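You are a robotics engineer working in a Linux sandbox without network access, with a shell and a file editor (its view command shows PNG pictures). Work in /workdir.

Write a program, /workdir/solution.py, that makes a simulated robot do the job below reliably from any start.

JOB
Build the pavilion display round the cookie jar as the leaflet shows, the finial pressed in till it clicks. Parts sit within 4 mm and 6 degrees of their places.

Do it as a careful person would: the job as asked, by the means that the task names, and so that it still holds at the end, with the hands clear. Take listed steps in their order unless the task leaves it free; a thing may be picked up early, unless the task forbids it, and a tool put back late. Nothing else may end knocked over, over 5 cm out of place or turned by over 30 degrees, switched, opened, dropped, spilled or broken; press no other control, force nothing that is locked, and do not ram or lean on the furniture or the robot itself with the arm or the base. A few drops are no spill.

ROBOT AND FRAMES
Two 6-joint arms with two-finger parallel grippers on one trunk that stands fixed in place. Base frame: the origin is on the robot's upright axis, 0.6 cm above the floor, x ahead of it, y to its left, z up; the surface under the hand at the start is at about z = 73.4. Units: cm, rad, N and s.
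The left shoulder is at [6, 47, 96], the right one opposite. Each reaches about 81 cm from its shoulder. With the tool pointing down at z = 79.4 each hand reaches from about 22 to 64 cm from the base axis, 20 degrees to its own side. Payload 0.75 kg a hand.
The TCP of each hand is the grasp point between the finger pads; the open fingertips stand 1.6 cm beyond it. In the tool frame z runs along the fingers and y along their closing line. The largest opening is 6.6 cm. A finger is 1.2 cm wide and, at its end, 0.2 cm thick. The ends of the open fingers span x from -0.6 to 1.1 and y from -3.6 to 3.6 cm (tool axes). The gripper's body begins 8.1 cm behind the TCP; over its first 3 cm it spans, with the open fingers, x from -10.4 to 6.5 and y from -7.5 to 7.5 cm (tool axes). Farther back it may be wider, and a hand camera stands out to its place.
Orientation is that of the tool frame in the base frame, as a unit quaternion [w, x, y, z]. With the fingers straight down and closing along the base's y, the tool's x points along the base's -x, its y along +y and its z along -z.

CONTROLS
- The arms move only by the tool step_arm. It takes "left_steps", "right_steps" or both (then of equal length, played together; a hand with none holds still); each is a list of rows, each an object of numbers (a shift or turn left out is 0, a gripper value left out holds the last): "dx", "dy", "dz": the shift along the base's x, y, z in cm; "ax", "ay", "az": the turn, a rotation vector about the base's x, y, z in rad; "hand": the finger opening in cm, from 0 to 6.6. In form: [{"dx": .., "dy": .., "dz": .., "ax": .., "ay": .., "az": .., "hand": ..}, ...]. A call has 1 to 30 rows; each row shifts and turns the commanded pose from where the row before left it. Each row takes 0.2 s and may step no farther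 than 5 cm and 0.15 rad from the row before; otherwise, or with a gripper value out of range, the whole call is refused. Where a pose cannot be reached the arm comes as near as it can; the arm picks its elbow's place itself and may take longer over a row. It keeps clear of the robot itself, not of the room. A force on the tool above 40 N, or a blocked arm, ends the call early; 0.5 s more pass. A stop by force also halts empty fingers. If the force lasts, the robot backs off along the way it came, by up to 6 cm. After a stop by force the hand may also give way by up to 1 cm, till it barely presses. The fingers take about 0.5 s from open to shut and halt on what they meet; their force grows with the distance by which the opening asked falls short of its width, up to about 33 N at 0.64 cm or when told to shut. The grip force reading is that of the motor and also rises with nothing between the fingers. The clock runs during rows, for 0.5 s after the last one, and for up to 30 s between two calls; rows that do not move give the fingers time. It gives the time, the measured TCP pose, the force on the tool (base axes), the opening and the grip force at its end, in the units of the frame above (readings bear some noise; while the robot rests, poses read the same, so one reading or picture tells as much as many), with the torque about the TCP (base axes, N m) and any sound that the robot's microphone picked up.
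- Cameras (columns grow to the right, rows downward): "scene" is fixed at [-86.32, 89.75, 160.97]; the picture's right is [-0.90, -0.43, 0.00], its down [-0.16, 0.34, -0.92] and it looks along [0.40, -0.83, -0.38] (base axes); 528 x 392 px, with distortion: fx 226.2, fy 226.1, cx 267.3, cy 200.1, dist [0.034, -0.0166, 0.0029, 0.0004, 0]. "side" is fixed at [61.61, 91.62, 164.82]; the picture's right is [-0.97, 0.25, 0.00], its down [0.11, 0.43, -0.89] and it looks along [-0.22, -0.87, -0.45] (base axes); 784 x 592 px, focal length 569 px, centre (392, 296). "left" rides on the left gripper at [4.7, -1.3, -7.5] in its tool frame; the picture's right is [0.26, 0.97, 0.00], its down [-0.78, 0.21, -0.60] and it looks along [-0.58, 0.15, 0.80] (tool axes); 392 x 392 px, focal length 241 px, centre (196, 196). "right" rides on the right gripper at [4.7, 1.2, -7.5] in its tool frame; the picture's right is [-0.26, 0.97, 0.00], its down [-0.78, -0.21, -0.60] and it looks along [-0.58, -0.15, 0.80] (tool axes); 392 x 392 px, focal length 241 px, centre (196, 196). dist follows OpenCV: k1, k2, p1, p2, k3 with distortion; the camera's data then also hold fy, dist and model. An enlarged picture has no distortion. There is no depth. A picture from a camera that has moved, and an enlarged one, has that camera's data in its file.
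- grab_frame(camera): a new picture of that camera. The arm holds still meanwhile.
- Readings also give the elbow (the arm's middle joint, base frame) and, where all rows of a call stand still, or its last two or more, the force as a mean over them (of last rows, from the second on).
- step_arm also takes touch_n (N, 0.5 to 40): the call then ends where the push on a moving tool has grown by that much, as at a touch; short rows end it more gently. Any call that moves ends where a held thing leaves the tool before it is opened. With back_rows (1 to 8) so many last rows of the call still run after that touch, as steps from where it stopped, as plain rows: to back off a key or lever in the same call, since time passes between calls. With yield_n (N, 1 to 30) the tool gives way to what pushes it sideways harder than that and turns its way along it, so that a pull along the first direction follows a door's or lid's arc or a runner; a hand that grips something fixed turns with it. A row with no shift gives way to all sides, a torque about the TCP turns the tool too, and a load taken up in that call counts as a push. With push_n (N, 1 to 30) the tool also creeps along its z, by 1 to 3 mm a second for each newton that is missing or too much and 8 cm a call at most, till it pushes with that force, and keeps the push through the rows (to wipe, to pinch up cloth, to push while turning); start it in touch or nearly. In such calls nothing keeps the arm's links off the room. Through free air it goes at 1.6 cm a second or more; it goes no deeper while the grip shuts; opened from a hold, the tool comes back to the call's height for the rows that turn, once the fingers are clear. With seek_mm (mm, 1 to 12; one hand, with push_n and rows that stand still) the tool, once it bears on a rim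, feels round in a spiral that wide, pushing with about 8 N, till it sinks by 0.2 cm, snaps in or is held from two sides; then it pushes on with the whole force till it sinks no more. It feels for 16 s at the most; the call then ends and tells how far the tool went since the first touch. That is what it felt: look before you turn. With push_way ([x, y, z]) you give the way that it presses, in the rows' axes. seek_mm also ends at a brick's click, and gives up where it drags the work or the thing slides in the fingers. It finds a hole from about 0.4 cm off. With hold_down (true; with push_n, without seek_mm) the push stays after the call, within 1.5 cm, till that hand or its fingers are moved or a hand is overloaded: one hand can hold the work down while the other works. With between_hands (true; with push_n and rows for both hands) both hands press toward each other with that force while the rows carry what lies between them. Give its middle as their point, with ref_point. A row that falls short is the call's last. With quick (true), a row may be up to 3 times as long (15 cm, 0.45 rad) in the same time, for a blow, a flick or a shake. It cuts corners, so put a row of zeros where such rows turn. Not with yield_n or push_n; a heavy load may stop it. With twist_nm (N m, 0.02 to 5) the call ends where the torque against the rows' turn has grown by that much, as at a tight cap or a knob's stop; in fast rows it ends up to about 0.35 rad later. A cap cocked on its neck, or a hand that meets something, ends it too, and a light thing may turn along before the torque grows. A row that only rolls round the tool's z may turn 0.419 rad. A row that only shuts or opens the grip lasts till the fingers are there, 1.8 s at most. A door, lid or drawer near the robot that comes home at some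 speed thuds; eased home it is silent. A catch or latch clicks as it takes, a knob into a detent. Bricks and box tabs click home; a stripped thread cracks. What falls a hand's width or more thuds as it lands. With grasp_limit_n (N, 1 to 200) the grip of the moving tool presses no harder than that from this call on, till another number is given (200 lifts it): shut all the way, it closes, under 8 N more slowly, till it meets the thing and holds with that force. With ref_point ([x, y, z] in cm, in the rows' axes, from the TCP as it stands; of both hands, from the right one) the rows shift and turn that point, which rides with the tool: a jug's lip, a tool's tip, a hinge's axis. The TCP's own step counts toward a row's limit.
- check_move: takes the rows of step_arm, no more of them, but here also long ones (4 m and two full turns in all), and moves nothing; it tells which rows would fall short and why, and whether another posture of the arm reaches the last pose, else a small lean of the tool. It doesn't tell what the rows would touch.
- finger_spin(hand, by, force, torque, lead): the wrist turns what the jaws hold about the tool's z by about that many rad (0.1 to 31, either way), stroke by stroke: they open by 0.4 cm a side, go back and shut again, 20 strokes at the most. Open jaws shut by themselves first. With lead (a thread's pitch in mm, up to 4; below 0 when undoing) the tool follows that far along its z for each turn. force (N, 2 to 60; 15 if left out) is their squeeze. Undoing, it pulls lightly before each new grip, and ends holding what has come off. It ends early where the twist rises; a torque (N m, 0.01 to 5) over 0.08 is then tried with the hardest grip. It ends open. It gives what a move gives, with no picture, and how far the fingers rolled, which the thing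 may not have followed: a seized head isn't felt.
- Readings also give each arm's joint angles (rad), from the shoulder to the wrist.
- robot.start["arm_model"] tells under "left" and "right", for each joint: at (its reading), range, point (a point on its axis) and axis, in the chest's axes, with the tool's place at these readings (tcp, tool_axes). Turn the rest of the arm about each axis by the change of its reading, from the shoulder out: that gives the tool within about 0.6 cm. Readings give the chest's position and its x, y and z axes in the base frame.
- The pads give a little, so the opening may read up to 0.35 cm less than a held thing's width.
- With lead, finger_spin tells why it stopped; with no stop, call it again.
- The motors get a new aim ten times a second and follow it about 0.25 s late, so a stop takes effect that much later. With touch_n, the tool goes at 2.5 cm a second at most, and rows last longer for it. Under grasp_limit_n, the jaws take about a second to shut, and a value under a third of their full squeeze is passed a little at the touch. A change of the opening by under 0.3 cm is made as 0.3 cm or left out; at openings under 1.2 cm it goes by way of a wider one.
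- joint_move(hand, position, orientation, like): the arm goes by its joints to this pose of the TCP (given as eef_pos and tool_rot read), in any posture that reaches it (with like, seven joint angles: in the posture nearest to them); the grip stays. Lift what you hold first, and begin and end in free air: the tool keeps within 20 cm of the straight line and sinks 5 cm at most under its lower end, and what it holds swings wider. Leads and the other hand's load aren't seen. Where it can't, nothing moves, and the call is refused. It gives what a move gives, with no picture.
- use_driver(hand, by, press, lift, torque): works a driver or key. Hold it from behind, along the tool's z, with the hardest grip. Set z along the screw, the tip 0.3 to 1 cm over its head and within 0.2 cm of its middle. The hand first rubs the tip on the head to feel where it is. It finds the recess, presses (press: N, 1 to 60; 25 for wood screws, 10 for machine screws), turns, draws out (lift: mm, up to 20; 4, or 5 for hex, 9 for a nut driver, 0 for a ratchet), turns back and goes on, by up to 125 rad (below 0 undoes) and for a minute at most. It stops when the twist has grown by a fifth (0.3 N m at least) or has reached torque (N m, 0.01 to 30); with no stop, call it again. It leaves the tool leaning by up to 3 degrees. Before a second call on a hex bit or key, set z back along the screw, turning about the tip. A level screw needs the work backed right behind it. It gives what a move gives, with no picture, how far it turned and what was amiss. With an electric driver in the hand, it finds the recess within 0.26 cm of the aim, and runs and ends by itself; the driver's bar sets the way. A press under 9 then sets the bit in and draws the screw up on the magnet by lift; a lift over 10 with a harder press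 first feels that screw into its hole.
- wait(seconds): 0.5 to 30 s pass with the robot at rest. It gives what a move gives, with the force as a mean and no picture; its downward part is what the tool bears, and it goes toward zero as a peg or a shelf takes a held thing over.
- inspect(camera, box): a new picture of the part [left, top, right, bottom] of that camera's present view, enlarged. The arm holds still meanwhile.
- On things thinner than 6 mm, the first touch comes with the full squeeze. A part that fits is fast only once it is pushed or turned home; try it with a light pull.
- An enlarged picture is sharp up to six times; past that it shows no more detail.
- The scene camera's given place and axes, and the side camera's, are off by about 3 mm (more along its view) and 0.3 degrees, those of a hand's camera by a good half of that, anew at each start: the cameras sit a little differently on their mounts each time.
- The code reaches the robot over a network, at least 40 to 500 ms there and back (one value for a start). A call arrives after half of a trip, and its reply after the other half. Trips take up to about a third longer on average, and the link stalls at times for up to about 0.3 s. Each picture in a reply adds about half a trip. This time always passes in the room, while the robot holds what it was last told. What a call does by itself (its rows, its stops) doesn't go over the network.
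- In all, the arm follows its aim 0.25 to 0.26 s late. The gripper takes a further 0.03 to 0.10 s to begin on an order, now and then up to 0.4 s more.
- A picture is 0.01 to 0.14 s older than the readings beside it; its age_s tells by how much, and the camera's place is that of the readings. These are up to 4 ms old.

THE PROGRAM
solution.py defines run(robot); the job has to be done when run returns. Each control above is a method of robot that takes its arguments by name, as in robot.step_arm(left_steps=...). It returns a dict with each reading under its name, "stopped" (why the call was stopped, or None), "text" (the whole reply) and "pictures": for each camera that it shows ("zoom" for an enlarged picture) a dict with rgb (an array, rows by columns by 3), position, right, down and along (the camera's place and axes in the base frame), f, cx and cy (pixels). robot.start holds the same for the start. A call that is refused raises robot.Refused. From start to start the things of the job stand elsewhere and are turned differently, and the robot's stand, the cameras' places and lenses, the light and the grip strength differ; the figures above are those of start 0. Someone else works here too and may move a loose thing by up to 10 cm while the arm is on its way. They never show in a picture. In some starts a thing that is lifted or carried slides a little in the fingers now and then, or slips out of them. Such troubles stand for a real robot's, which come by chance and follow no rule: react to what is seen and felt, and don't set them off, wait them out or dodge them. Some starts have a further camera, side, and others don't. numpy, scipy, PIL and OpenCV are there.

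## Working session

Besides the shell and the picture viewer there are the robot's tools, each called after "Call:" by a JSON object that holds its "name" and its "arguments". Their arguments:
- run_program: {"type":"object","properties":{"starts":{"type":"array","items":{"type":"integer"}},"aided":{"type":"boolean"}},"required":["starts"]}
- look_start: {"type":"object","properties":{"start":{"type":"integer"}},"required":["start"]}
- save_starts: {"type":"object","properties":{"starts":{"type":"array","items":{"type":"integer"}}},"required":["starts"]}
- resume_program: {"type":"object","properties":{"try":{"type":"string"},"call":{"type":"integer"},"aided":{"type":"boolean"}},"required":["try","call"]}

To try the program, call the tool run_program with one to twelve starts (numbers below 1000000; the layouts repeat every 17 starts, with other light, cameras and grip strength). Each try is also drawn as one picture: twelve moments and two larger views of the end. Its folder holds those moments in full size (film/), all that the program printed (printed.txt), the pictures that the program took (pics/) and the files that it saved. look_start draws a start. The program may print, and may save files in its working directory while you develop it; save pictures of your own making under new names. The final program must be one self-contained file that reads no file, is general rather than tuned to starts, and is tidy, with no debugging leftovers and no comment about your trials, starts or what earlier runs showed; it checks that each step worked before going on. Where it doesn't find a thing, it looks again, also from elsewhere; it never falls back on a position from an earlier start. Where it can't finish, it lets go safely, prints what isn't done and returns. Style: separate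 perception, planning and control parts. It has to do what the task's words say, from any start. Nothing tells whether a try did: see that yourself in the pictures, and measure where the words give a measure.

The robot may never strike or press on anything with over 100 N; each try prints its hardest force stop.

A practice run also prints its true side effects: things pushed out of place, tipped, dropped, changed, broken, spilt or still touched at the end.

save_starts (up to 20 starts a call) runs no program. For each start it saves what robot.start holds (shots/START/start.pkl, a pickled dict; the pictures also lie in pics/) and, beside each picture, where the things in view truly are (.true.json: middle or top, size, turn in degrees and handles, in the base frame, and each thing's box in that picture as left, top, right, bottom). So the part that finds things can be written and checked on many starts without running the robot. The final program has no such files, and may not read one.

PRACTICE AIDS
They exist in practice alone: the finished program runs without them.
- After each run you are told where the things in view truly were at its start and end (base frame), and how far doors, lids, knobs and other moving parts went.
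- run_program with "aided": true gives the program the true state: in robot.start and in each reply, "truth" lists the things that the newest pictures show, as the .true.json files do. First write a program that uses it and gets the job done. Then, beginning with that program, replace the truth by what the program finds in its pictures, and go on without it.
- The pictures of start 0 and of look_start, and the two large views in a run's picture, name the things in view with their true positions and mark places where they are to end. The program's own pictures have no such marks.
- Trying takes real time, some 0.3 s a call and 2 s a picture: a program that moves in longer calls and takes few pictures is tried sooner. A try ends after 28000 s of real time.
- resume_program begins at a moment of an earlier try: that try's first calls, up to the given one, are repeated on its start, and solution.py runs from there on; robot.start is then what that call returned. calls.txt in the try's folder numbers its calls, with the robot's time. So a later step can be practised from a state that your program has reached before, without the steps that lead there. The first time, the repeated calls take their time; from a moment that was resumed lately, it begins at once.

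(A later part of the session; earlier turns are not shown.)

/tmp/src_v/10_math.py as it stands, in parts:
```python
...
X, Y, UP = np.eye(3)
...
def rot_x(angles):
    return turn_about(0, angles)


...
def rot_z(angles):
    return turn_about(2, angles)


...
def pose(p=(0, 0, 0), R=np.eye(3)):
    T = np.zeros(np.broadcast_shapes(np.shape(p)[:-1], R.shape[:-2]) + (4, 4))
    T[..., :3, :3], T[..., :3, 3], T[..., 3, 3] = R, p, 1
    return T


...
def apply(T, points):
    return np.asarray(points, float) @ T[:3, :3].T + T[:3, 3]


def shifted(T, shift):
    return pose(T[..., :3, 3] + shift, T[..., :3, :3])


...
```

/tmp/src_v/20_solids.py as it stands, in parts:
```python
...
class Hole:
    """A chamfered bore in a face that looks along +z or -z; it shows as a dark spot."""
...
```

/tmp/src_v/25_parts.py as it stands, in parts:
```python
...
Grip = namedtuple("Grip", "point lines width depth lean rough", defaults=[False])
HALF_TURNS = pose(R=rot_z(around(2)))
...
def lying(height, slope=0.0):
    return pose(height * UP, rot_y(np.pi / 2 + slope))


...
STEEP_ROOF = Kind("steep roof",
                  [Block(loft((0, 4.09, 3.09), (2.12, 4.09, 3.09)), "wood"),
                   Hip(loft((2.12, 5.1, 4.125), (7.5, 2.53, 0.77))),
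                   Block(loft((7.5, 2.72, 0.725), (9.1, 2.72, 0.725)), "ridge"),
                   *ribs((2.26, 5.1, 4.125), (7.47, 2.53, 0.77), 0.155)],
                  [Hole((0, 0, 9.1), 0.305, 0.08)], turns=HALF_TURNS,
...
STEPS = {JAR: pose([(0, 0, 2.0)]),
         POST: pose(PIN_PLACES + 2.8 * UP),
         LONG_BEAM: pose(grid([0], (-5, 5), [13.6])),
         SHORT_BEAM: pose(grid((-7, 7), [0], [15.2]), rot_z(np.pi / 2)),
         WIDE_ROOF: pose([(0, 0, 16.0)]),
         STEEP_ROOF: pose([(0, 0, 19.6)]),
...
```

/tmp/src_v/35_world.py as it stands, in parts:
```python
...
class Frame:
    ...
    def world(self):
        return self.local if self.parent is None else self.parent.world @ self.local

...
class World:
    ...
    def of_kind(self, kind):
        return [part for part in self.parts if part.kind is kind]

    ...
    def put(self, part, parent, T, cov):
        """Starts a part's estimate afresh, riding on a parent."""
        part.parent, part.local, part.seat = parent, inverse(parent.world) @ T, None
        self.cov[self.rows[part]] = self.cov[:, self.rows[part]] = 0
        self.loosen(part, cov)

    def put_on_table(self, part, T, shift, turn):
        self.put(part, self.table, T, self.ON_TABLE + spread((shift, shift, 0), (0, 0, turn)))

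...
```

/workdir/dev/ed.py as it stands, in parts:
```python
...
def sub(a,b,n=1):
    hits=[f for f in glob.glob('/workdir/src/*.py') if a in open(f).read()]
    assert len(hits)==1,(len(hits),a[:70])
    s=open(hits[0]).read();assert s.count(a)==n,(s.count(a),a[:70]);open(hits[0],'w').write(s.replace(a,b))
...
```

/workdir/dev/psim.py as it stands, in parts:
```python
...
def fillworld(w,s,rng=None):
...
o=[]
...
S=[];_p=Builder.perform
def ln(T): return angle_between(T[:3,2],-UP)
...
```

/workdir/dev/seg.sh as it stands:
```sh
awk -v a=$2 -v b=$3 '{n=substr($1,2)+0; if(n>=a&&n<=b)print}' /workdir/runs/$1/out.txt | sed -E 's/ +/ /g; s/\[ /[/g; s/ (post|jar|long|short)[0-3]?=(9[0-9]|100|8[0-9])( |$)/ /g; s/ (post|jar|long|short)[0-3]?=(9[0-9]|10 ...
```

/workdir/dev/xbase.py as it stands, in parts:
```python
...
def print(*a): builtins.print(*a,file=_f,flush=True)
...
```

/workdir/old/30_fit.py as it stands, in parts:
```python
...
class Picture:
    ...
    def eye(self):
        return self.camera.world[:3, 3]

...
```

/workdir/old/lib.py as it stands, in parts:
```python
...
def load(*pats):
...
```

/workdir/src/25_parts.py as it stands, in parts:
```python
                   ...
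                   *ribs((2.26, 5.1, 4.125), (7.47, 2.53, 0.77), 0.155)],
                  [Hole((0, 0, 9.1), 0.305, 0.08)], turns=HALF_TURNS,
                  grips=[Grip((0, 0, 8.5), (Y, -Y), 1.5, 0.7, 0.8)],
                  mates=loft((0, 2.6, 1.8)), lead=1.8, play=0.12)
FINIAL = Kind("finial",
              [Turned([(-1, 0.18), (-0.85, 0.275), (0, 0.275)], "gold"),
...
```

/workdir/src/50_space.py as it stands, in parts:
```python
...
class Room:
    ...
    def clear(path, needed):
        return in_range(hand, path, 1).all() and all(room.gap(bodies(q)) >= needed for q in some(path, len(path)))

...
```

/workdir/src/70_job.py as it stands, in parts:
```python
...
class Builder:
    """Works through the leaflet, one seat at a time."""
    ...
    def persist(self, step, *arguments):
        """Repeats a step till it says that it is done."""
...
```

```bash
cd /workdir; cut -c1-260 dev/log.py; echo ------; cut -c1-200 dev/s1.py; echo ------; cut -c1-300 dev/rs.py; echo -----; cut -c1-250 dev/psim.py; cat dev/pall.sh
```

```text
import pickle,time,traceback,os,zlib,base64
np.set_printoptions(precision=2,suppress=True,linewidth=200)
class D:
    n=0;t=0;cap=5500;out=None;truth=[];fits=[];pics={};snaps={};stop=None;B=None;verbose=False;setbacks=0;maxset=8;t0=time.time();state=None;recs=[]
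def L(*a): print(f'[{D.n}]',*a,file=D.out,flush=True)
class Halt(BaseException): pass
def nm(p): return 'table' if not isinstance(p,Part) else p.kind.name.replace('post holder','holder').replace('cookie ','').split()[0][:6]+(str(D.B.world.of_kind(p.kind).index(p)) if len(D.B.world.of_kind(p.kind))>1 else '')
def snap():
    w=D.B.world;fr=list(w.rows);H=D.B.handler
    return dict(cov=w.cov.copy(),frames=[{k:(('F',fr.index(v)) if isinstance(v,Frame) else v) for k,v in f.__dict__.items() if k!='kind'} for f in fr],
      arms=[{k:v for k,v in a.__dict__.items() if k not in('robot','world','hand')} for a in H.arms.values()],gains=[H.vision.gains.get(h) for h in w.hands],brink=w.brink)
def restore(B,s):
    w=B.world;fr=list(w.rows);w.cov=s['cov'].copy();w.brink=s.get("brink",np.zeros((1,3)));B.handler.vision.mounted=set(w.hands)
    for f,d in zip(fr,s['frames']): f.__dict__.update({k:(fr[v[1]] if isinstance(v,tuple) and len(v)==2 and isinstance(v[0],str) else v) for k,v in d.items()})
    for a,d in zip(B.handler.arms.values(),s['arms']): a.__dict__.update(d)
    for h,g in zip(w.hands,s['gains']):
        if g is not None: B.handler.vision.gains[h]=g;B.handler.vision.samples[h]=[0]*9
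class Tap:
    def __init__(s,r): s.r=r;s.start=r.start;s.Refused=r.Refused
    def __getattr__(s,k):
        def f(**kw):
            D.n+=1
            if time.time()-D.t0>D.cap: raise Halt
            try: r=getattr(s.r,k)(**kw)
            except s.Refused as e: L('REFUSED',k,e);raise
            D.t=r.get('time_s',D.t)
            if k in('grab_frame','inspect'): D.truth=r.get('truth') or [];D.data=list(r['pictures'].values())[0]
            ex=[l for l in r['text'].splitlines() if any(x in l.lower() for x in('sound','reach','stop','click','thud','heard'))]
            if ex or r['stopped']: L('!!',k,r['stopped'],ex)
            return r
        return f
def flush_pics():
    for n,(pic,fits) in D.pics.items():
        s=2 if pic.size[0]<500 else 1
        im=cv2.resize(pic.rgb.clip(0,255).astype(np.uint8)[...,::-1],None,fx=s,fy=s,interpolation=cv2.INTER_CUBIC)
        for f in fits:
            if f.sought>=f.FEWEST:
                for p,k in zip(f.scan.pixels,f.hits): cv2.circle(im,tuple(np.rint(((p+.5)*s-.5)*8).astype(int).tolist()),12,(0,255,0) if k>.5 else (255,0,255),-1,cv2.LINE_AA,3)
        cv2.imwrite(f'f{n:04d}.jpg',cv2.resize(im,(640,640),interpolation=cv2.INTER_AREA),[1,80])
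    D.pics={}
def wrap(c,name,before=None,after=None):
    o=getattr(c,name)
    def f(s,*a,**k):
        b=before(s,*a,**k) if before else None
        r=o(s,*a,**k)
        if after: after(s,r,b,*a,**k)
        return r
    setattr(c,name,f)
def _pic(s,r,b,data,hand,gain):
    if np.ndim(gain):
        if len(D.pics)>8: keep=dict(list(D.pics.items())[-3:]);flush_pics();D.pics=keep
        s.n=D.n;s.truth=D.truth;D.pics[D.n]=(s,[]);D.snaps[D.n]=dict(snap(),hand=hand.name,cam={k:data[k] for k in('f','cx','cy')},truth=D.truth)
wrap(Picture,'__init__',after=_pic)
wrap(Fit,'__init__',after=lambda s,*a:D.fits.append(s))
def tru(p,pic):
    c=[t for t in pic.truth if t['name'].replace('pavilion ','')==p.kind.name]
    if not c: return ''
    t=min(c,key=lambda t:norm(t['centre']-p.middle));e=p.middle-t['centre']
    return f"({e[0]:.1f},{e[1]:.1f},{e[2]:.1f})"
def _tr(s,r,b,p,pic):
    F=[f for f in D.fits if f.sought>=Fit.FEWEST]
    if F:
        f=max(F,key=lambda f:f.support);D.pics.get(pic.n,(0,[]))[1].append(f);d=twist_to(b,inverse(pic.hand.camera.world)@p.world)
        D.recs.append(f"{'' if D.last==pic.n else f'#{pic.n}{pic.hand.name[0]} '}{nm(p)}{'=' if r else '?' if r is None else '!'}{f.support*100:.0f}{'w'*(len(F)>1)}"+(f"/{norm(d[:3]):.2f}{tru(p,pic)}" if r and (norm(d[:3])>.15 or p.parent in[h.tool for h in s.
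D.last=0
wrap(Vision,'track',lambda s,p,pic:(D.fits.clear(),inverse(pic.hand.camera.world)@p.world)[1],_tr)
def _sp(s,r,b,p,pic):
    F=[f for f in D.fits if f.sought>=Fit.FEWEST]
    if F:
        f=max([f for f in F if f.scan.picture is F[-1].scan.picture],key=lambda f:f.merit);D.pics.get(f.scan.picture.n,(0,[]))[1].append(f)
        D.recs.append(f"#{pic.n}{'SPOT' if r else 'nospot'}:{nm(p)}{f.support*100:.0f}/{f.sought}"+(tru(p,pic) if r else ''))
wrap(Vision,'spot',lambda *a:D.fits.clear(),_sp)
def _fl(*a,**k):
    if D.recs: L('  see',' '.join(D.recs));D.recs=[];D.last=0
for _n in('review','watch'): wrap(Vision,_n,after=_fl)
def lean(T): return angle_between(T[:3,2],-UP)
def _mv(tag):
    def f(s,m,*a):
        D.snaps[D.n]={**D.snaps.get(D.n,{}),'resume':snap()}
        L(tag,nm(m.part),m.hand.name,f'cost {m.cost:.1f} lean {lean(m.part.world@m.grasp):.2f}>{lean(m.base.world@m.place@m.grasp):.2f} open {m.opening:.1f} at',m.part.middle,'to',nm(m.base),m.place[:3,3],f't={D.t:.0f} real={time.time()-D.t0:.0f} cpu={time.pro
        if tag=='PICK' and D.stop and D.stop(m): raise Halt
    return f
wrap(Handler,'take',_mv('PICK'),lambda s,r,b,m:L('  held',m.hand.opening));wrap(Handler,'seat',_mv('SET'));wrap(Handler,'lay_down',_mv('LAY'));wrap(Handler,'abandon',_mv('ABANDON'))
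wrap(Arm,'anchor',lambda s:L('  anchor',s.hand.name,np.degrees(s.command-s.hand.readings)))
wrap(Handler,'insert',after=lambda s,r,b,m,w,a:r or L('  RETRY',nm(m.part)))
wrap(World,'lose',lambda s,p:(_fl(),L('  LOSE',nm(p))))
wrap(Handler,'measure',after=lambda s,r,b,m,w:L('  misfit',*misfit(s.world,m),'inhand',twist_to(pose(),m.part.local@m.grasp)))
def _lg(s,r,b,m,w):
    _fl();L('  DONE',twist_to(m.place,m.part.local))
wrap(Handler,'let_go',lambda s,m,w:L('  letgo',*misfit(s.world,m)),_lg)
wrap(Handler,'draw',lambda s,k:L('DRAW',nm(k.part),k.hand.name,k.part.middle,k.shift,f'lean {lean(k.part.world@k.tools[0]):.2f}'))
wrap(Handler,'search',lambda s,p,*a:L('SEARCH',nm(p),p.hint))
wrap(Handler,'survey',after=lambda s,*a:L('SURVEYED',f'{s.world.level:.2f}',[np.degrees(h.offsets).round(1) for h in s.world.hands],'lost',[nm(p) for p in s.world.parts if not p.known]))
wrap(Arm,'glide',lambda s,*a,**k:D.n,lambda s,r,b,T,*a,**k:L('    glide',f'{r:.2f}',D.n-b,(s.hand.tool.world-T)[:3,3],s.force))
wrap(Arm,'settle',lambda s,*a:D.n,lambda s,r,b,T,P,*a:D.n>b and L('    settle',r,D.n-b,(apply(s.hand.tool.world,P)-apply(T,P))[0]))
wrap(Arm,'press',lambda s,d:setattr(D,'press',(s,s.hand.tool.world,[])),lambda s,r,b,d:(L('  press',r,s.hand.opening,*D.press[2]),setattr(D,'press',None)))
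D.press=None
def _rp(s,*a):
    if D.press:
        e=(D.press[1]-s.hand.tool.world)[:3,3];D.press[2].append(f"{e[2]:.2f}/{norm(e[:2]):.1f}:{s.force[2]:.0f}");_st(s,0,0,D.press[1])
wrap(Arm,'_ramp',after=_rp);wrap(Handler,'press_home',_mv('PRESS'))
def _st(s,r,b,T):
    e=twist_to(T,s.hand.tool.world);print(f'[{D.n}]',s.hand.name[0],T[:3,3],e[:3],np.degrees(e[3:]),np.degrees(s.command-s.hand.readings),s.force,f'{np.degrees(s.droop):.3f}',file=D.steps)
wrap(Arm,'step_to',after=_st)
def _sb(s,*a):
    Exception.__init__(s,*a);_fl();L('SETBACK',*a);D.setbacks+=1
    if D.setbacks>D.maxset: raise Halt
Setback.__init__=_sb
wrap(Builder,'__init__',after=lambda s,*a:(setattr(D,'B',s),D.state and restore(s,D.state)))
_run=run
def run(robot):
    D.out=open('out.txt','w');D.steps=open('steps.txt','w');D.t0=time.time();tap=Tap(robot)
    if D.state: tap.start={**D.start,**{k:v for k,v in robot.start.items() if k!='pictures'}};Builder.take_stock=lambda s:True
    try: _run(tap)
    except Halt: L('HALT')
    except Exception: L(traceback.format_exc());print('crash')
    L('BELIEF',[(nm(p),p.middle.round(2).tolist()) for p in D.B.world.parts])
    _fl();flush_pics();L(f'END t={D.t:.0f} real={time.time()-D.t0:.0f} cpu={time.process_time():.0f}');D.out.close();D.steps.close()
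    for s in D.snaps.values():
        if 'cov' in s: s['cov']=s['cov'].astype(np.float32)
    st={k:v for k,v in tap.start.items() if k!='pictures'};st['pictures']={h:{**tap.start['pictures'][h],'rgb':tap.start['pictures'][h]['rgb']*0} for h in('left','right')}
    open('snaps.pkz','wb').write(zlib.compress(pickle.dumps(dict(start=st,snaps=D.snaps)),1))
------
D.maxset=16
------
D.state,D.start=pickle.loads(zlib.decompress(base64.b64decode('eNo8fHc8VX/Av1UhK0qIIrJJsjmfa29lJCN7Z+8tW0KZ2SGbEFLEPR97ZY+yMyuSGSrz932e53V/9497/zjn/nPPeb3Pe94QopfP8f7vFZTCGUdo6eKdEkfr7OXk6sdvaunibs3v5OXo+djc3d3cLyWOzNTd2tLF2cPT3cvSMyU5Je7c/56ZEnfB2er/TklOUcOLTJHDt0h5mqKdwqmGrxahFhGVYncu7pyVp5+r9f98i
D.maxset=3
KIT=KIT[:5]+(JAR,)+KIT[5:-2]+KIT[-1:]
-----
from lib import *
from contextlib import suppress
def fillworld(w,s,rng=None):
    th=things(s);w.table.local=pose(true_pose([t for t in th if 'plinth' in t['name']][0])[2,3]*UP)
    for h in w.hands:
        if rng: h.offsets=rng.normal(0,1,6)*np.radians([1,.7,.7,3,1.5,2.5])
        w.move(h,PARKED-h.offsets)
    for t in th:
        k=kind_of(t)
        if k is POST: continue
        p=[p for p in w.of_kind(k) if not p.known][0];w.put_on_table(p,k.resting(true_pose(t),w.level),0,0)
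    lf=w.of_kind(LEAFLET)[0]
    if not lf.known:
        P=np.vstack([p.skin for p in w.parts if p.known]);x=P[np.abs(P[:,1]+45)<23,0].max()
        w.put_on_table(lf,pose([x+11.5,-45,w.level],rot_z(-np.pi/2)),0,0)
    for p in w.riders(None):
        for s2 in list(range(s%17,62,17))+[170000+s%17]:
            t2=things(s2);c=[t for t in t2 if kind_of(t) is p.kind];pl=[t for t in t2 if 'plinth' in t['name']]
            for t in c if pl else []:
                T=p.kind.resting(w.plinth.world@inverse(true_pose(pl[0]))@true_pose(t),w.level)
                if not p.known and all(norm(T[:3,3]-q.world[:3,3])>4 for q in w.of_kind(p.kind) if q.known): w.put_on_table(p,T,0,0)
    b,m=pickle.load(open('brinks.pkl','rb'))[s%17];w.brink=b+(w.plinth.middle-m)
import lib;lib.brink=lambda w,p:w.brink
o=[]
def go(a,q):
    if not in_range(a.hand,q,1): raise Setback('range'+str(np.round(q-a.hand.offsets,2)))
    a.world.move(a.hand,q-a.hand.offsets)
def follow(a,path,pace=1,**k):
    go(a,path[-1])
    if k:
        st=S[-1];p=st.part;p.parent=a.world.table;p.local=shifted(inverse(p.parent.world)@p.local,-st.shift);c=apply(st.tools[0],FINGERTIP)*[1,0,0]*(p.kind is not PLINTH)
        for j in range(20):
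            r=p.world[:3,:3]@c;d=st.shift/20;rho=p.kind.high[0]**2/4;om=np.cross(r,d)/(rho+r@r)*UP;p.local=twisted(p.local,np.r_[d-np.cross(om,r),om])
def glide(a,T,*x,**k): go(a,a.hand.posture(T));return 0
def grip(a,w): a.hand.opening=w or (S[-1].width if isinstance(S[-1],Move) else 0)
Arm.press=lambda a,d:False
def ph(h,m): h.approach(m);h.back_off(m);h.arms[m.hand].clicked=True;o.append(f"PRESS:{m.hand.name[0]}{m.cost:.0f}({ln(m.part.world@m.grasp):.2f})")
Handler.press_home=ph
Arm.follow=follow;Arm.glide=glide;Arm.settle=glide;Arm.grip=grip;Arm.relax=lambda a:0;Arm.anchor=lambda a:setattr(a,'adrift',False)
Vision.shoot=Vision.zoom=lambda *a:1;Vision.review=Vision.watch=lambda v,*a:set(v.world.parts);Vision.track=lambda *a:True
Handler.wake=Handler.survey=Handler.search=lambda *a:0
S=[];_p=Builder.perform
def ln(T): return angle_between(T[:3,2],-UP)
def perform(b,m):
    S.append(m);k=m.part.kind
    if len(S)>6 and all(x.part is m.part for x in S[-7:]): b.setbacks=6;raise Setback('loop')
    if isinstance(m,Move): o.append(f"{k.name[:2]}:{m.hand.name[0]}{m.cost:.0f}({ln(m.part.world@m.grasp):.1f}"+(f">{ln(m.base.world@m.place@m.grasp):.1f}" if k is FINIAL else '')+f"){'' if m.base is b.world.plinth else '*'}")
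    else: o.append(f"DRAW-{k.name[:2]}:{m.hand.name[0]}{m.shift[:2].round()}")
    _p(b,m)
Builder.perform=perform
def sb(s,*a): Exception.__init__(s,*a);x='<'+a[0].upper()+'>';x in o[-3:] or o.append(x)
Setback.__init__=sb
_w=Handler.post_watcher
def pw(h,m):
    r=_w(h,m)
    if not r: o.append('NOWATCH')
    elif norm(r.camera.world[:3,3]-destination(h.world,m)[:3,3])>50: o.append('far')
    return r
Handler.post_watcher=pw
_k=Handler.park
Handler.park=lambda h,x:_k(h,x) or o.append('NOPARK')
def plot(B,name):
    w=B.world;im=np.full((330,560,3),255,np.uint8);P=lambda p:np.c_[230-p[:,1]*3.8,380-p[:,0]*3.8].astype(np.int32)
    for p in w.parts:
        if p.known: cv2.polylines(im,[cv2.convexHull(P(p.skin))],True,{LONG_BEAM:(0,0,255),SHORT_BEAM:(160,160,0),FINIAL:(0,160,255)}.get(p.kind,(90,90,90)),1+(p.parent is w.table and bool(p.kind.grips)))
    for h in w.hands:
        for r in(60,70): cv2.circle(im,tuple(P(h.shoulder[None])[0].tolist()),int(r*3.8),(255,200,200))
    g=grid(np.arange(15,100,2),np.arange(-85,60,2))
    for p in P(w.brink): cv2.circle(im,tuple(p.tolist()),0,(0,200,0))
    cv2.putText(im,str(name),(5,20),0,.7,0);cv2.imwrite(f'/tmp/p{name}.png',im)
if __name__=='__main__':
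  for s in map(int,sys.argv[1:]):
    class R: start=pickle.load(open(f'../shots/{s}/start.pkl','rb'))
    B=Builder(R);fillworld(B.world,s,np.random.default_rng(s));t0=time.time();o.clear()
    try: B.build();ok='ok'
    except Setback: ok='FAIL'
    plot(B,s);B.stand_back();print(s,ok,f'{time.time()-t0:.0f}s',' '.join(o),flush=True)
(python psim.py $(echo $@ | tr ' ' '\n' | sed -n '1~2p') > /tmp/a.txt 2>&1 & python psim.py $(echo $@ | tr ' ' '\n' | sed -n '2~2p') > /tmp/b.txt 2>&1; wait); sort -n /tmp/a.txt /tmp/b.txt | sed -E 's/ [a-z]{2}:[lr][0-3]\([0-9.]*\)( |$)/ . /g; s/ [a-z]{2}:[lr][0-3]\([0-9.]*\)( |$)/ . /g; s/\. \././g;s/\. \././g'
```

```bash
cd /workdir; sh dev/seg.sh 027_start121449 590 640 170 | head -60; ls runs/027_start121449 runs/027_start121449/film
```

```text
[592] glide -0.13 3 [-0. -0.12 0.13] [-0.1 1.8 -5.6]
[594] see #594l plinth=84w jar=79 #593r plinth=99w
[594] see #594l wide=89 #593r wide=98 #594l wide=90 #593r wide=99
[594] DONE [0.06 0.08 0.03 0. 0. 0. ]
[594] PICK steep right cost 0.0 lean 0.00>0.00 open 3.7 at [30.06 -62.8 79.25] to plinth [0. 0. 19.6] t=868 real=982 cpu=55
[598] see #598r leafle=100 steep=94w/0.24
[600] glide 0.02 2 [-0.06 0.05 0.02] [1.5 0. 4.2]
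[601] see #601r leafle=100 steep=93w
[605] glide -0.17 4 [0.02 0.03 -0.17] [-4.1 3.9 3.1]
[606] held 1.47
[608] glide 0.13 2 [-0.04 -0. -0.13] [0.8 -0.7 -8. ]
[608] SET steep right cost 0.0 lean 0.01>0.00 open 3.7 at [29.97 -62.89 80.45] to plinth [0. 0. 19.6] t=892 real=997 cpu=55
[609] see #609r steep=95w/0.08
[610] !! step_arm stopped in row 7 (right hand): the held thing left the tool; the commanded pose is now the measured one ['stopped in row 7 (right hand): the held thing 
[610] SETBACK the right arm stopped short
[611] anchor right [0.23 -1.41 -0.37 0.1 0.35 0.16]
[612] LOSE steep
[612] SEARCH steep [29.83 -62.87 95.46]
[615] see #615r leafle=86w #615nospot:steep37/75
[617] see #617r leafle=98w finial=73w/0.25 #617nospot:steep31/47
[619] see #619r plinth=79w leafle=88w finial=79w
[621] see #621nospot:steep38/65
[623] see #623nospot:steep31/72
[625] see #625nospot:steep36/73
[627] see #627r plinth?55 leafle=93 finial=76w/0.56 #627nospot:steep41/52
[629] see #629r leafle=100 #629nospot:steep22/46
[631] see #631r leafle=100w finial=85w
[633] see #633r plinth=100w/0.23 leafle=100 wide=97 finial=93w
[635] see #635r plinth=100w leafle=100w wide=100 finial=83w
[637] see #637r plinth=86w/0.16 leafle=100w finial=85w
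[639] see #639r plinth=79w leafle=100w wide=100 finial=92w
runs/027_start121449:
calls.txt
f0008.jpg
f0009.jpg
f0010.jpg
f0011.jpg
f0012.jpg
f0013.jpg
f0014.jpg
f0015.jpg
f0016.jpg
f0018.jpg
f0019.jpg
f0020.jpg
f0022.jpg
f0024.jpg
f0025.jpg
f0027.jpg
f0029.jpg
f0030.jpg
f0031.jpg
f0032.jpg
f0034.jpg
f0035.jpg
f0038.jpg
f0040.jpg
f0042.jpg
f0044.jpg
f0046.jpg
f0049.jpg
f0052.jpg
f0060.jpg
f0063.jpg
f0065.jpg
f0066.jpg
f0069.jpg
f0070.jpg
f0074.jpg
f0075.jpg
f0084.jpg
f0085.jpg
f0088.jpg
f0111.jpg
f0112.jpg
f0116.jpg
f0119.jpg
f0134.jpg
f0137.jpg
f0139.jpg
f0140.jpg
f0143.jpg
f0144.jpg
f0148.jpg
f0149.jpg
f0163.jpg
f0164.jpg
f0167.jpg
f0170.jpg
f0186.jpg
f0190.jpg
f0195.jpg
f0196.jpg
f0199.jpg
f0200.jpg
f0205.jpg
f0206.jpg
f0219.jpg
f0220.jpg
f0224.jpg
f0228.jpg
f0242.jpg
f0245.jpg
f0251.jpg
f0252.jpg
f0255.jpg
f0256.jpg
f0261.jpg
f0262.jpg
f0275.jpg
f0276.jpg
f0279.jpg
f0283.jpg
f0299.jpg
f0303.jpg
f0309.jpg
f0310.jpg
f0313.jpg
f0314.jpg
f0318.jpg
f0319.jpg
f0332.jpg
f0333.jpg
f0337.jpg
f0341.jpg
f0349.jpg
f0353.jpg
f0355.jpg
f0356.jpg
f0359.jpg
f0360.jpg
f0364.jpg
f0365.jpg
f0379.jpg
f0380.jpg
f0384.jpg
f0388.jpg
f0396.jpg
f0400.jpg
f0403.jpg
f0404.jpg
f0407.jpg
f0408.jpg
f0413.jpg
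f0414.jpg
f0427.jpg
f0428.jpg
f0431.jpg
f0436.jpg
f0444.jpg
f0447.jpg
f0450.jpg
f0451.jpg
f0454.jpg
f0455.jpg
f0460.jpg
f0461.jpg
f0473.jpg
f0474.jpg
f0479.jpg
f0485.jpg
f0494.jpg
f0497.jpg
f0508.jpg
f0511.jpg
f0514.jpg
f0523.jpg
f0527.jpg
f0529.jpg
f0530.jpg
f0533.jpg
f0534.jpg
f0538.jpg
f0539.jpg
f0551.jpg
f0552.jpg
f0556.jpg
f0559.jpg
f0567.jpg
f0571.jpg
f0573.jpg
f0574.jpg
f0577.jpg
f0578.jpg
f0583.jpg
f0584.jpg
f0593.jpg
f0594.jpg
f0598.jpg
f0601.jpg
f0609.jpg
f0615.jpg
f0617.jpg
f0619.jpg
f0621.jpg
f0623.jpg
f0625.jpg
f0627.jpg
f0629.jpg
f0631.jpg
f0633.jpg
f0635.jpg
f0637.jpg
f0639.jpg
f0641.jpg
f0643.jpg
f0645.jpg
f0648.jpg
f0650.jpg
f0652.jpg
f0654.jpg
f0656.jpg
f0658.jpg
f0661.jpg
f0663.jpg
f0665.jpg
f0667.jpg
f0669.jpg
f0671.jpg
f0673.jpg
f0675.jpg
f0677.jpg
f0679.jpg
f0681.jpg
f0683.jpg
f0685.jpg
f0687.jpg
f0689.jpg
f0691.jpg
f0694.jpg
f0696.jpg
f0698.jpg
f0700.jpg
f0702.jpg
f0704.jpg
f0707.jpg
f0709.jpg
f0711.jpg
f0713.jpg
f0715.jpg
f0717.jpg
f0719.jpg
f0721.jpg
f0723.jpg
f0725.jpg
f0727.jpg
f0729.jpg
f0731.jpg
f0733.jpg
f0735.jpg
f0737.jpg
f0741.jpg
f0743.jpg
f0745.jpg
f0747.jpg
f0749.jpg
f0751.jpg
film
film.png
out.txt
pics
printed.txt
snaps.pkz
solution.py
steps.txt

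runs/027_start121449/film:
00_0s.png
01_36s.png
02_76s.png
03_139s.png
04_199s.png
05_280s.png
06_391s.png
07_536s.png
08_711s.png
09_884s.png
10_1034s.png
11_1159s.png
```

```bash
cd /workdir/dev; python mont.py /tmp/m.png ../runs/027_start121449/f0609.jpg ../runs/027_start121449/f0615.jpg ../runs/027_start121449/f0621.jpg ../runs/027_start121449/f0623.jpg -c 2 -s 0.8; cat lib.py | cut -c1-220; cat ../src/20_solids.py | sed -n 1,220p
```

```text
import pickle,glob,sys,time,json,os
os.environ.setdefault('OMP_NUM_THREADS','1');os.environ.setdefault('OPENBLAS_NUM_THREADS','1')
for _f in sorted(glob.glob(os.environ.get('SRC','/workdir/src')+'/*.py')): exec(compile(open(_f).read(),_f,'exec'))
np.set_printoptions(precision=3,suppress=True,linewidth=200)
def camT(e):
    R=np.c_[e['right'],e['down'],e['along']];u,_,v=np.linalg.svd(R);return pose(e['position'],u@v)
def gain_of(es): return balance(np.concatenate([e['rgb'][::4,::4].reshape(-1,3) for e in es]))
def kind_of(t): return [k for k in KIT if t['name'].replace('pavilion ','')==k.name][0]
def true_pose(t):
    n=t['name'];c=np.array(t['centre']);R=rot_z(np.radians(t['yaw']));z=t['foot_top_z'][0]
    z=(z+c[2]-t['size'][2]/2+t['foot_top_z'][1]-t['size'][2])/3 if n!='finial' else z
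    T=pose([c[0],c[1],z],R)
    if 'plinth' in n: T=T@pose([0,1.2,0])
    if n=='post': T=T@pose([0,0,1.6])
    if 'beam' in n: T=T@pose([0,0,.8])
    if n=='finial': T=pose(c,R@rot_y(-np.radians(t['tilt'])))@pose([0,0,-1.2])
    return T
def draw(pic,fits,s=2):
    im=cv2.resize(pic.rgb.clip(0,255).astype(np.uint8)[...,::-1],None,fx=s,fy=s,interpolation=cv2.INTER_CUBIC)
    for f in fits:
        if f.sought>=f.FEWEST:
            for p,k in zip(f.scan.pixels,f.hits):
                cv2.circle(im,tuple(np.rint(((p+.5)*s-.5)*8).astype(int).tolist()),8,(0,255,0) if k>.5 else (255,0,255),-1,cv2.LINE_AA,3)
    return im
def tile(ims,c,out):
    h=max(i.shape[0] for i in ims);w=max(i.shape[1] for i in ims)
    ims=[cv2.copyMakeBorder(i,0,h-i.shape[0],0,w-i.shape[1],0) for i in ims]
    while len(ims)%c: ims.append(ims[0]*0)
    cv2.imwrite(out,np.vstack([np.hstack(ims[i:i+c]) for i in range(0,len(ims),c)]))
def q2R(q): return Rotation.from_quat([q[1],q[2],q[3],q[0]]).as_matrix()
def toolT(r,h): return pose(r[h+'_eef_pos'],q2R(r[h+'_tool_rot']))
MOUNT={'left':pose([4.636,-1.243,-7.461],rot([-0.5436,-0.4188,1.2645])),'right':pose([4.70,1.29,-7.563],rot([-0.448,-0.5823,1.7603]))}
def things(s):
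    seen={}
    for f in glob.glob(f'/workdir/shots/{s}/pics/*.true.json'):
        for t in json.load(open(f))['things']: seen[(t['name'],tuple(t['centre']))]=t
    return sorted(seen.values(),key=lambda t:t['name'])
# =============================================================================
# Models: convex solids, holes, and the shapes made of them
# =============================================================================


class Solid:
    """A convex body. One without a material is not looked for in pictures."""

    def __init__(self, corners, material=None):
        self.corners, self.material = np.array(corners, float), material
        hull = ConvexHull(self.corners)
        self.triangles = self.corners[hull.simplices]
        self.planes = np.unique(hull.equations.round(5), axis=0)
        self.middle = (self.corners.min(0) + self.corners.max(0)) / 2
        self.radius = norm(self.corners - self.middle).max()

    def distance(self, points):
        """A lower bound on the distance from each point; below zero inside."""
        return (points @ self.planes[:, :3].T + self.planes[:, 3]).max(-1)

    def hides(self, points, eye, swell):
        """Whether the solid, swollen by so much, lies between each point and the eye."""
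        a = points @ self.planes[:, :3].T + (self.planes[:, 3] - swell)
        b = self.planes[:, :3] @ eye + self.planes[:, 3] - swell
        t = a / np.where(np.abs(a - b) < 1e-9, 1e-9, a - b)
        enter = np.where(a > 0, t, 0).max(1)
        leave = np.where(b > 0, t, 1).min(1)
        return (enter < leave) & ~((a > 0) & (b > 0)).any(1)

    def surface(self, spacing):
        points = []
        for a, b, c in self.triangles:
            count = int(1.5 * norm([b - a, c - a, c - b]).max() / spacing) + 1
            i, j = np.tril_indices(count + 1)
            points.append(a + (np.outer(i, b - a) + np.outer(j, c - b)) / count)
        points = np.vstack([self.corners] + points)
        return points[np.unique(np.rint(points / spacing) @ (1e6, 1e3, 1), return_index=True)[1]]


class Block(Solid):
    """A solid with straight edges."""

    TRIM = 0.1

    def __init__(self, corners, material=None):
        super().__init__(corners, material)
        on = np.abs(self.corners @ self.planes[:, :3].T + self.planes[:, 3]) < 1e-3
        self.edges = [(self.corners[i], self.corners[j], self.planes[on[i] & on[j]])
                      for i, j in itertools.combinations(range(len(on)), 2)
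                      if (on[i] & on[j]).sum() == 2]

    def outline(self, eye, spacing):
        """Yields points, tangents and outward normals of the silhouette from the eye."""
        for a, b, faces in self.edges:
            front = faces[:, :3] @ eye + faces[:, 3] > 0
            if front[0] != front[1]:
                yield segment(a, b, faces[:, :3].sum(0), spacing, self.TRIM)


class Hip(Block):
    """A hipped roof. Ribs cover its sloping edges, so only the level ones are outlined."""

    TRIM = 0.5

    def __init__(self, corners):
        super().__init__(corners, "tile")
        self.edges = [e for e in self.edges if e[0][2] == e[1][2]]


class Turned(Solid):
    """A solid of revolution with the profile (z, radius) about the z of a frame."""

    def __init__(self, profile, material=None, frame=np.eye(4)):
        super().__init__(apply(frame, [(r * np.cos(a), r * np.sin(a), z)
                                       for z, r in profile for a in around(12)]), material)
        self.frame, self.profile = frame, np.array(profile, float)
        step = np.diff(self.profile, axis=0)
        self.normals = np.vstack([(-1, 0), unit(np.c_[-step[:, 1], step[:, 0]]), (1, 0)])

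    def outline(self, eye, spacing):
        R = self.frame[:3, :3]
        for points, tangents, normals in self._outline(apply(inverse(self.frame), eye), spacing):
            yield apply(self.frame, points), tangents @ R.T, normals @ R.T

    def _outline(self, eye, spacing):
        off_axis = max(norm(eye[:2]), 1e-6)
        for k, (z, r) in enumerate(self.profile):
            points, tangents, radial = circle(z * UP, r, spacing)
            below, above = (nz * UP + nr * radial for nz, nr in self.normals[k:k + 2])
            keep = (((eye - points) * below).sum(1) > 0) != (((eye - points) * above).sum(1) > 0)
            yield points[keep], tangents[keep], (below + above)[keep]
        for (z0, r0), (z1, r1), (nz, nr) in zip(self.profile, self.profile[1:], self.normals[1:]):
            cosine = (r0 + (z0 - eye[2]) * nz / nr) / off_axis
            if abs(cosine) < 1:
                for radial in rot_z(heading(eye) + np.arccos(cosine) * np.array([-1, 1])) @ X:
                    yield segment(r0 * radial + z0 * UP, r1 * radial + z1 * UP,
                                  nz * UP + nr * radial, spacing, 0.03)


class Hole:
    """A chamfered bore in a face that looks along +z or -z; it shows as a dark spot."""

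    material = "hole"

    def __init__(self, mouth, radius, chamfer, facing=1):
        self.mouth = np.array(mouth, float)
        self.radius, self.chamfer, self.out = radius, chamfer, facing * UP

    def outline(self, eye, spacing):
        if unit(eye - self.mouth) @ self.out < 0.3:
            return
        points, tangents, radial = circle(self.mouth - self.chamfer * self.out, self.radius,
                                          min(spacing, self.radius * 0.6))
        rays = eye - points
        points = points + rays * (self.chamfer / (rays @ self.out))[:, None]
        keep = norm(points - self.mouth) < self.radius + self.chamfer
        yield points[keep], tangents[keep], radial[keep]


def segment(a, b, normal, spacing, trim):
    way, length = unit(b - a), norm(b - a) - 2 * trim
    count = max(int(length / spacing + 0.7), 0)
    along = trim + (np.arange(count) + 0.5) * length / max(count, 1)
    return a + along[:, None] * way, np.tile(way, (count, 1)), np.tile(normal, (count, 1))


def circle(centre, radius, spacing):
    axes = rot_z(around(max(int(2 * np.pi * radius / spacing), 6)))
    return centre + radius * axes[..., 0], axes[..., 1], axes[..., 0]


def loft(*sections):
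    """The corners of rectangular sections, each (z, half length, half width)."""
    return np.vstack([grid((-x, x), (-y, y), [z]) for z, x, y in sections])


def ribs(foot, head, radius):
    """The rods along the four sloping edges of a roof, from one section to another."""
    return [Turned([(0, radius), (norm(b - a), radius)], "tile", pose(a, swing(UP, b - a)))
            for a, b in zip(loft(foot), loft(head))]


def passes(body, rays, eye, swell):
    """Whether each ray from the eye passes through the bounding sphere of a solid or shape."""
    to = body.middle - eye
    return to @ to - np.maximum(rays @ to, 0) ** 2 < (body.radius + 2 * abs(swell)) ** 2


class Shape:
    """Solids and holes in one frame, and a skin of points on them."""

    def __init__(self, solids, holes=(), spacing=0.6):
        self.solids, self.holes = list(solids), list(holes)
        self._enclose(np.vstack([s.corners for s in self.solids]))
        skins = [s.surface(spacing) for s in self.solids]
        self.skin = np.vstack(skins)
        self.materials = np.repeat([s.material or "" for s in self.solids], [len(s) for s in skins])

    def _enclose(self, corners):
        self.corners, self.low, self.high = corners, corners.min(0), corners.max(0)
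        self.middle = (self.low + self.high) / 2
        self.radius = norm(corners - self.middle).max()

    def gap(self, points, most):
        """A lower bound, capped at most, on the distance to the nearest of the points."""
        points = points[((points > self.low - most) & (points < self.high + most)).all(1)]
        return min(s.distance(points).min(initial=most) for s in self.solids) if len(points) else most

    def hides(self, points, eye, swell, material=None):
        hidden = np.zeros(len(points), bool)
        rays = unit(points - eye)
        if passes(self, rays, eye, swell).any():
            for solid in self.solids:
                if material in (None, solid.material):
                    near = passes(solid, rays, eye, swell) & ~hidden
                    if near.any():
                        hidden[near] = solid.hides(points[near], eye, swell)
        return hidden

    def runs(self, eye, spacing):
        return [(*run, np.full(len(run[0]), feature.material))
                for feature in self.solids + self.holes if feature.material
                for run in feature.outline(eye, spacing)]

    def outline(self, eye, spacing):
        """Points, tangents, normals, materials and edge numbers of what shows from the eye."""
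        runs = [(*np.zeros((3, 0, 3)), np.full(0, ""))] + self.runs(eye, spacing)
        columns = [np.concatenate(c) for c in zip(*runs)]
        columns.append(np.repeat(np.arange(len(runs)), [len(run[0]) for run in runs]))
        shown = ~self.hides(columns[0], eye, -0.01)
        return [c[shown] for c in columns]


class Group(Shape):
    """Bodies, each (shape, pose), that are looked for as one."""

    def __init__(self, bodies):
        self.bodies = bodies
        self._enclose(np.vstack([apply(T, shape.corners) for shape, T in bodies]))
        self.skin = np.vstack([apply(T, shape.skin) for shape, T in bodies])
        self.materials = np.concatenate([shape.materials for shape, _ in bodies])

    def hides(self, points, eye, swell, material=None):
        return hidden_by(self.bodies, points, eye, swell, material)

    def runs(self, eye, spacing):
        return [(apply(T, points), tangents @ T[:3, :3].T, normals @ T[:3, :3].T, materials)
                for shape, T in self.bodies
                for points, tangents, normals, materials in shape.runs(apply(inverse(T), eye), spacing)]


def hidden_by(bodies, points, eye, swell, material=None):
    """Whether any of the bodies, each (shape, pose), lies between each point and the eye."""
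    hidden = np.zeros(len(points), bool)
    for shape, T in bodies:
        R, origin = T[:3, :3], T[:3, 3]
        hidden |= shape.hides((points - origin) @ R, (eye - origin) @ R, swell, material)
    return hidden
```

View /tmp/m.png

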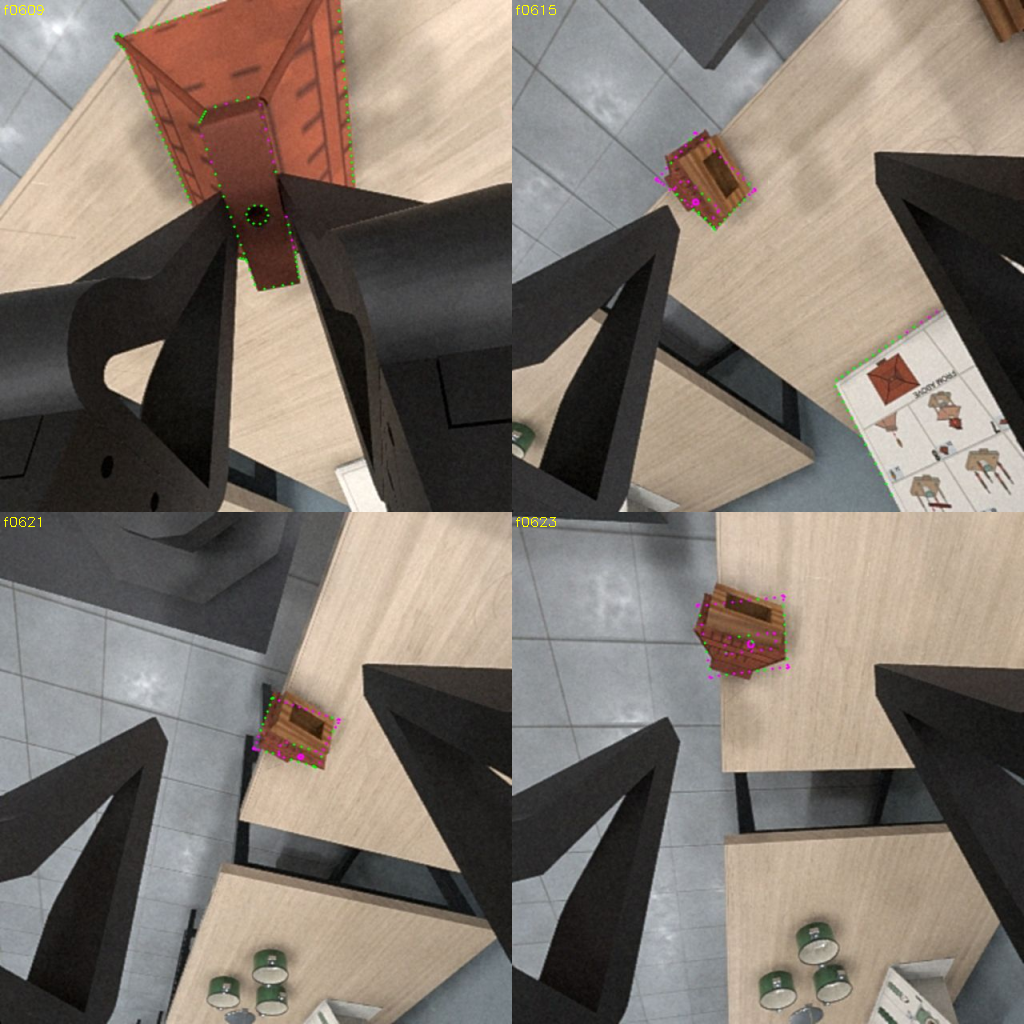

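```bash
cd /workdir; cp -r src old/src_027; cd dev; cat ed.py; cat > /tmp/e.py <<'E'
from ed import *
sub('''                  [Hole((0, 0, 9.1), 0.305, 0.08)], turns=HALF_TURNS,
                  grips=[Grip((0, 0, 8.5), (Y, -Y), 1.5, 0.7, 0.8)],
''','''                  [Hole((0, 0, 9.1), 0.305, 0.08)], turns=HALF_TURNS,
                  rests=(np.eye(4), pose(4.85 * UP, rot_x(2.05)), lying(5.68, 0.355)),
                  grips=[Grip((0, 0, 8.5), (Y, -Y), 1.5, 0.7, 1.1), Grip((0, 0, 8.4), (X, -X), 5.45, 0.7, 1.1)],
''',1)
E
PYTHONPATH=. python /tmp/e.py; python - <<'E'
from lib import *
for r in STEEP_ROOF.rests:
    c=apply(r,STEEP_ROOF.corners);k=np.argsort(c[:,2]);print(c[k[:3]].round(2).tolist(),apply(r,STEEP_ROOF.solids[2].corners)[:,2].min())
E
cat > ptip.py <<'E'
import psim
from psim import *
for a in sys.argv[1:]:
  s=int(a)
  for ri in (1,2):
    class R: start=pickle.load(open(f'../shots/{s}/start.pkl','rb'))
    B=Builder(R);rng=np.random.default_rng(s);w=B.world;fillworld(w,s,rng);t0=time.time();o.clear()
    try:
        B.persist(B.site_plinth)
        for kind in list(STEPS)[:5]:
            for p,seat in zip(w.of_kind(kind),STEPS[kind]): w.put(p,w.plinth,w.plinth.world@seat,w.IN_SEAT);p.seat=seat
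        p=w.of_kind(STEEP_ROOF)[0];T=pose(w.level*UP,rot_z(rng.uniform(0,6.3)+ri))@STEEP_ROOF.rests[ri]
        w.put_on_table(p,shifted(T,(p.middle-apply(T,p.kind.middle))*(1,1,0)),0,0)
        B.persist(B.fill,STEEP_ROOF,0);ok='ok'
        m=S[-1];o.append(f'>{ln(m.base.world@m.place@m.grasp):.2f}')
    except Setback: ok='FAIL'
    print(s,ri,ok,f'{time.time()-t0:.0f}s',' '.join(o),flush=True)
E
ls ../shots | tr '\n' ' '; (python ptip.py 0 2 4 6 8 10 12 14 16 > /tmp/a.txt 2>&1 & python ptip.py 1 3 22 7 9 11 13 15 > /tmp/b.txt 2>&1; wait); sort -n /tmp/a.txt /tmp/b.txt
```

```text
import glob
def sub(a,b,n=1):
    hits=[f for f in glob.glob('/workdir/src/*.py') if a in open(f).read()]
    assert len(hits)==1,(len(hits),a[:70])
    s=open(hits[0]).read();assert s.count(a)==n,(s.count(a),a[:70]);open(hits[0],'w').write(s.replace(a,b))
def between(a,z,b):
    "replace from the start of a up to (not including) z"
    hits=[f for f in glob.glob('/workdir/src/*.py') if a in open(f).read()]
    assert len(hits)==1,(len(hits),a[:70])
    s=open(hits[0]).read();assert s.count(a)==1,a;i=s.index(a);j=s.index(z,i+1) if z else len(s);open(hits[0],'w').write(s[:i]+b+s[j:])
[[-4.09, -3.09, 0.0], [-4.09, 3.09, 0.0], [4.09, -3.09, 0.0]] 7.5
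[[-5.08, -0.11, -0.01], [5.08, -0.11, -0.01], [5.16, -0.14, 0.01]] 0.010900791212716143
[[0.35, 4.11, -0.04], [0.35, -4.11, -0.04], [7.59, 0.72, -0.03]] -0.03347077323426717
0 1 10 11 12 13 14 15 16 17 170000 170001 170002 170003 170004 170005 170006 170007 170008 170009 170010 170011 170012 170013 170014 170015 170016 18 2 20 21 22 23 24 25 26 27 3 30 32 34 35 36 37 38 39 4 40 41 42 43 44 45 46 47 48 49 5 50 51 52 53 54 55 56 57 58 59 6 60 61 7 8 850000 850001 850005 9 0 1 ok 1s st:r5(0.6) >1.45
0 2 ok 5s st:r7(0.1)* st:r4(0.8) >1.18
Trying again, because no steep roof can be brought to its seat.
Trying again, because no steep roof can be brought to its seat.
Trying again, because no steep roof can be brought to its seat.
Trying again, because no steep roof can be brought to its seat.
Trying again, because no steep roof can be brought to its seat.
Trying again, because no steep roof can be brought to its seat.
Trying again, because no steep roof can be brought to its seat.
Trying again, because no steep roof can be brought to its seat.
Trying again, because no steep roof can be brought to its seat.
Trying again, because no steep roof can be brought to its seat.
Trying again, because no steep roof can be brought to its seat.
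Trying again, because no steep roof can be brought to its seat.
Trying again, because no steep roof can be brought to its seat.
Trying again, because no steep roof can be brought to its seat.
Trying again, because no steep roof can be brought to its seat.
Trying again, because no steep roof can be brought to its seat.
Trying again, because no steep roof can be brought to its seat.
Trying again, because no steep roof can be brought to its seat.
Trying again, because no steep roof can be brought to its seat.
Trying again, because no steep roof can be brought to its seat.
Trying again, because no steep roof can be brought to its seat.
Trying again, because no steep roof can be brought to its seat.
Trying again, because no steep roof can be brought to its seat.
Trying again, because no steep roof can be brought to its seat.
Trying again, because no steep roof can be brought to its seat.
Trying again, because no steep roof can be brought to its seat.
Trying again, because no steep roof can be brought to its seat.
Trying again, because no steep roof can be brought to its seat.
Trying again, because no steep roof can be brought to its seat.
Trying again, because no steep roof can be brought to its seat.
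Trying again, because no steep roof can be brought to its seat.
Trying again, because no steep roof can be brought to its seat.
Trying again, because no steep roof can be brought to its seat.
Trying again, because no steep roof can be brought to its seat.
Trying again, because no steep roof can be brought to its seat.
Trying again, because no steep roof can be brought to its seat.
Trying again, because no steep roof can be brought to its seat.
Trying again, because no steep roof can be brought to its seat.
Trying again, because no steep roof can be brought to its seat.
Trying again, because no steep roof can be brought to its seat.
Trying again, because no steep roof can be brought to its seat.
Trying again, because no steep roof can be brought to its seat.
Trying again, because no steep roof can be brought to its seat.
Trying again, because no steep roof can be brought to its seat.
Trying again, because no steep roof can be brought to its seat.
Trying again, because no steep roof can be brought to its seat.
Trying again, because no steep roof can be brought to its seat.
Trying again, because no steep roof can be brought to its seat.
Trying again, because no steep roof can be brought to its seat.
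Trying again, because no steep roof can be brought to its seat.
Trying again, because no steep roof can be brought to its seat.
Trying again, because no steep roof can be brought to its seat.
Trying again, because no steep roof can be brought to its seat.
Trying again, because no steep roof can be brought to its seat.
1 1 ok 1s st:r6(0.6) >1.45
1 2 FAIL 3s <NO STEEP ROOF CAN BE BROUGHT TO ITS SEAT>
2 1 ok 20s st:r0(0.0)* lo:r2(0.5)* DRAW-pl:r[-14.  -6.] st:r10(0.0)* st:r6(0.8) >1.30
2 2 ok 10s st:r0(0.0)* lo:r2(0.5)* DRAW-pl:r[-14.  -6.] st:r4(0.8) >1.18
3 1 ok 1s st:r6(0.6) >1.45
3 2 ok 0s st:r3(0.8) >1.18
4 1 FAIL 9s <NO STEEP ROOF CAN BE BROUGHT TO ITS SEAT>
4 2 ok 0s st:r4(0.8) >1.18
6 1 ok 1s st:r5(0.9) >1.15
6 2 ok 0s st:r3(0.8) >1.18
7 1 ok 11s st:r11(0.1)* st:r5(0.9) >1.15
7 2 ok 6s st:r8(0.3)* st:r3(0.8) >1.18
8 1 ok 11s st:r9(0.1)* st:r5(0.9) >1.15
8 2 ok 3s st:r8(0.1)* st:r3(0.8) >1.18
9 1 FAIL 9s <NO STEEP ROOF CAN BE BROUGHT TO ITS SEAT>
9 2 ok 0s st:r3(0.8) >1.18
10 1 FAIL 6s <NO STEEP ROOF CAN BE BROUGHT TO ITS SEAT>
10 2 ok 0s st:r4(0.8) >1.18
11 1 FAIL 10s <NO STEEP ROOF CAN BE BROUGHT TO ITS SEAT>
11 2 ok 0s st:r3(0.7) >1.18
12 1 ok 1s st:r5(0.6) >1.45
12 2 ok 4s st:r8(0.1)* st:r3(0.8) >1.18
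13 1 ok 1s st:r5(0.6) >1.45
13 2 FAIL 2s <NO STEEP ROOF CAN BE BROUGHT TO ITS SEAT>
14 1 ok 2s st:r11(0.1)* st:l6(0.6) >1.45
14 2 ok 0s st:r3(0.6) >1.33
15 1 ok 1s st:r5(0.6) >1.45
15 2 FAIL 3s <NO STEEP ROOF CAN BE BROUGHT TO ITS SEAT>
16 1 ok 1s st:r5(0.9) >1.15
16 2 ok 1s st:r5(0.5) >1.48
22 1 FAIL 9s fi:r0(0.0>0.0)* DRAW-pl:r[-12.  -8.] <NO STEEP ROOF CAN BE BROUGHT TO ITS SEAT>
22 2 FAIL 8s fi:r0(0.0>0.0)* DRAW-pl:r[-12.  -8.] <NO STEEP ROOF CAN BE BROUGHT TO ITS SEAT>
```

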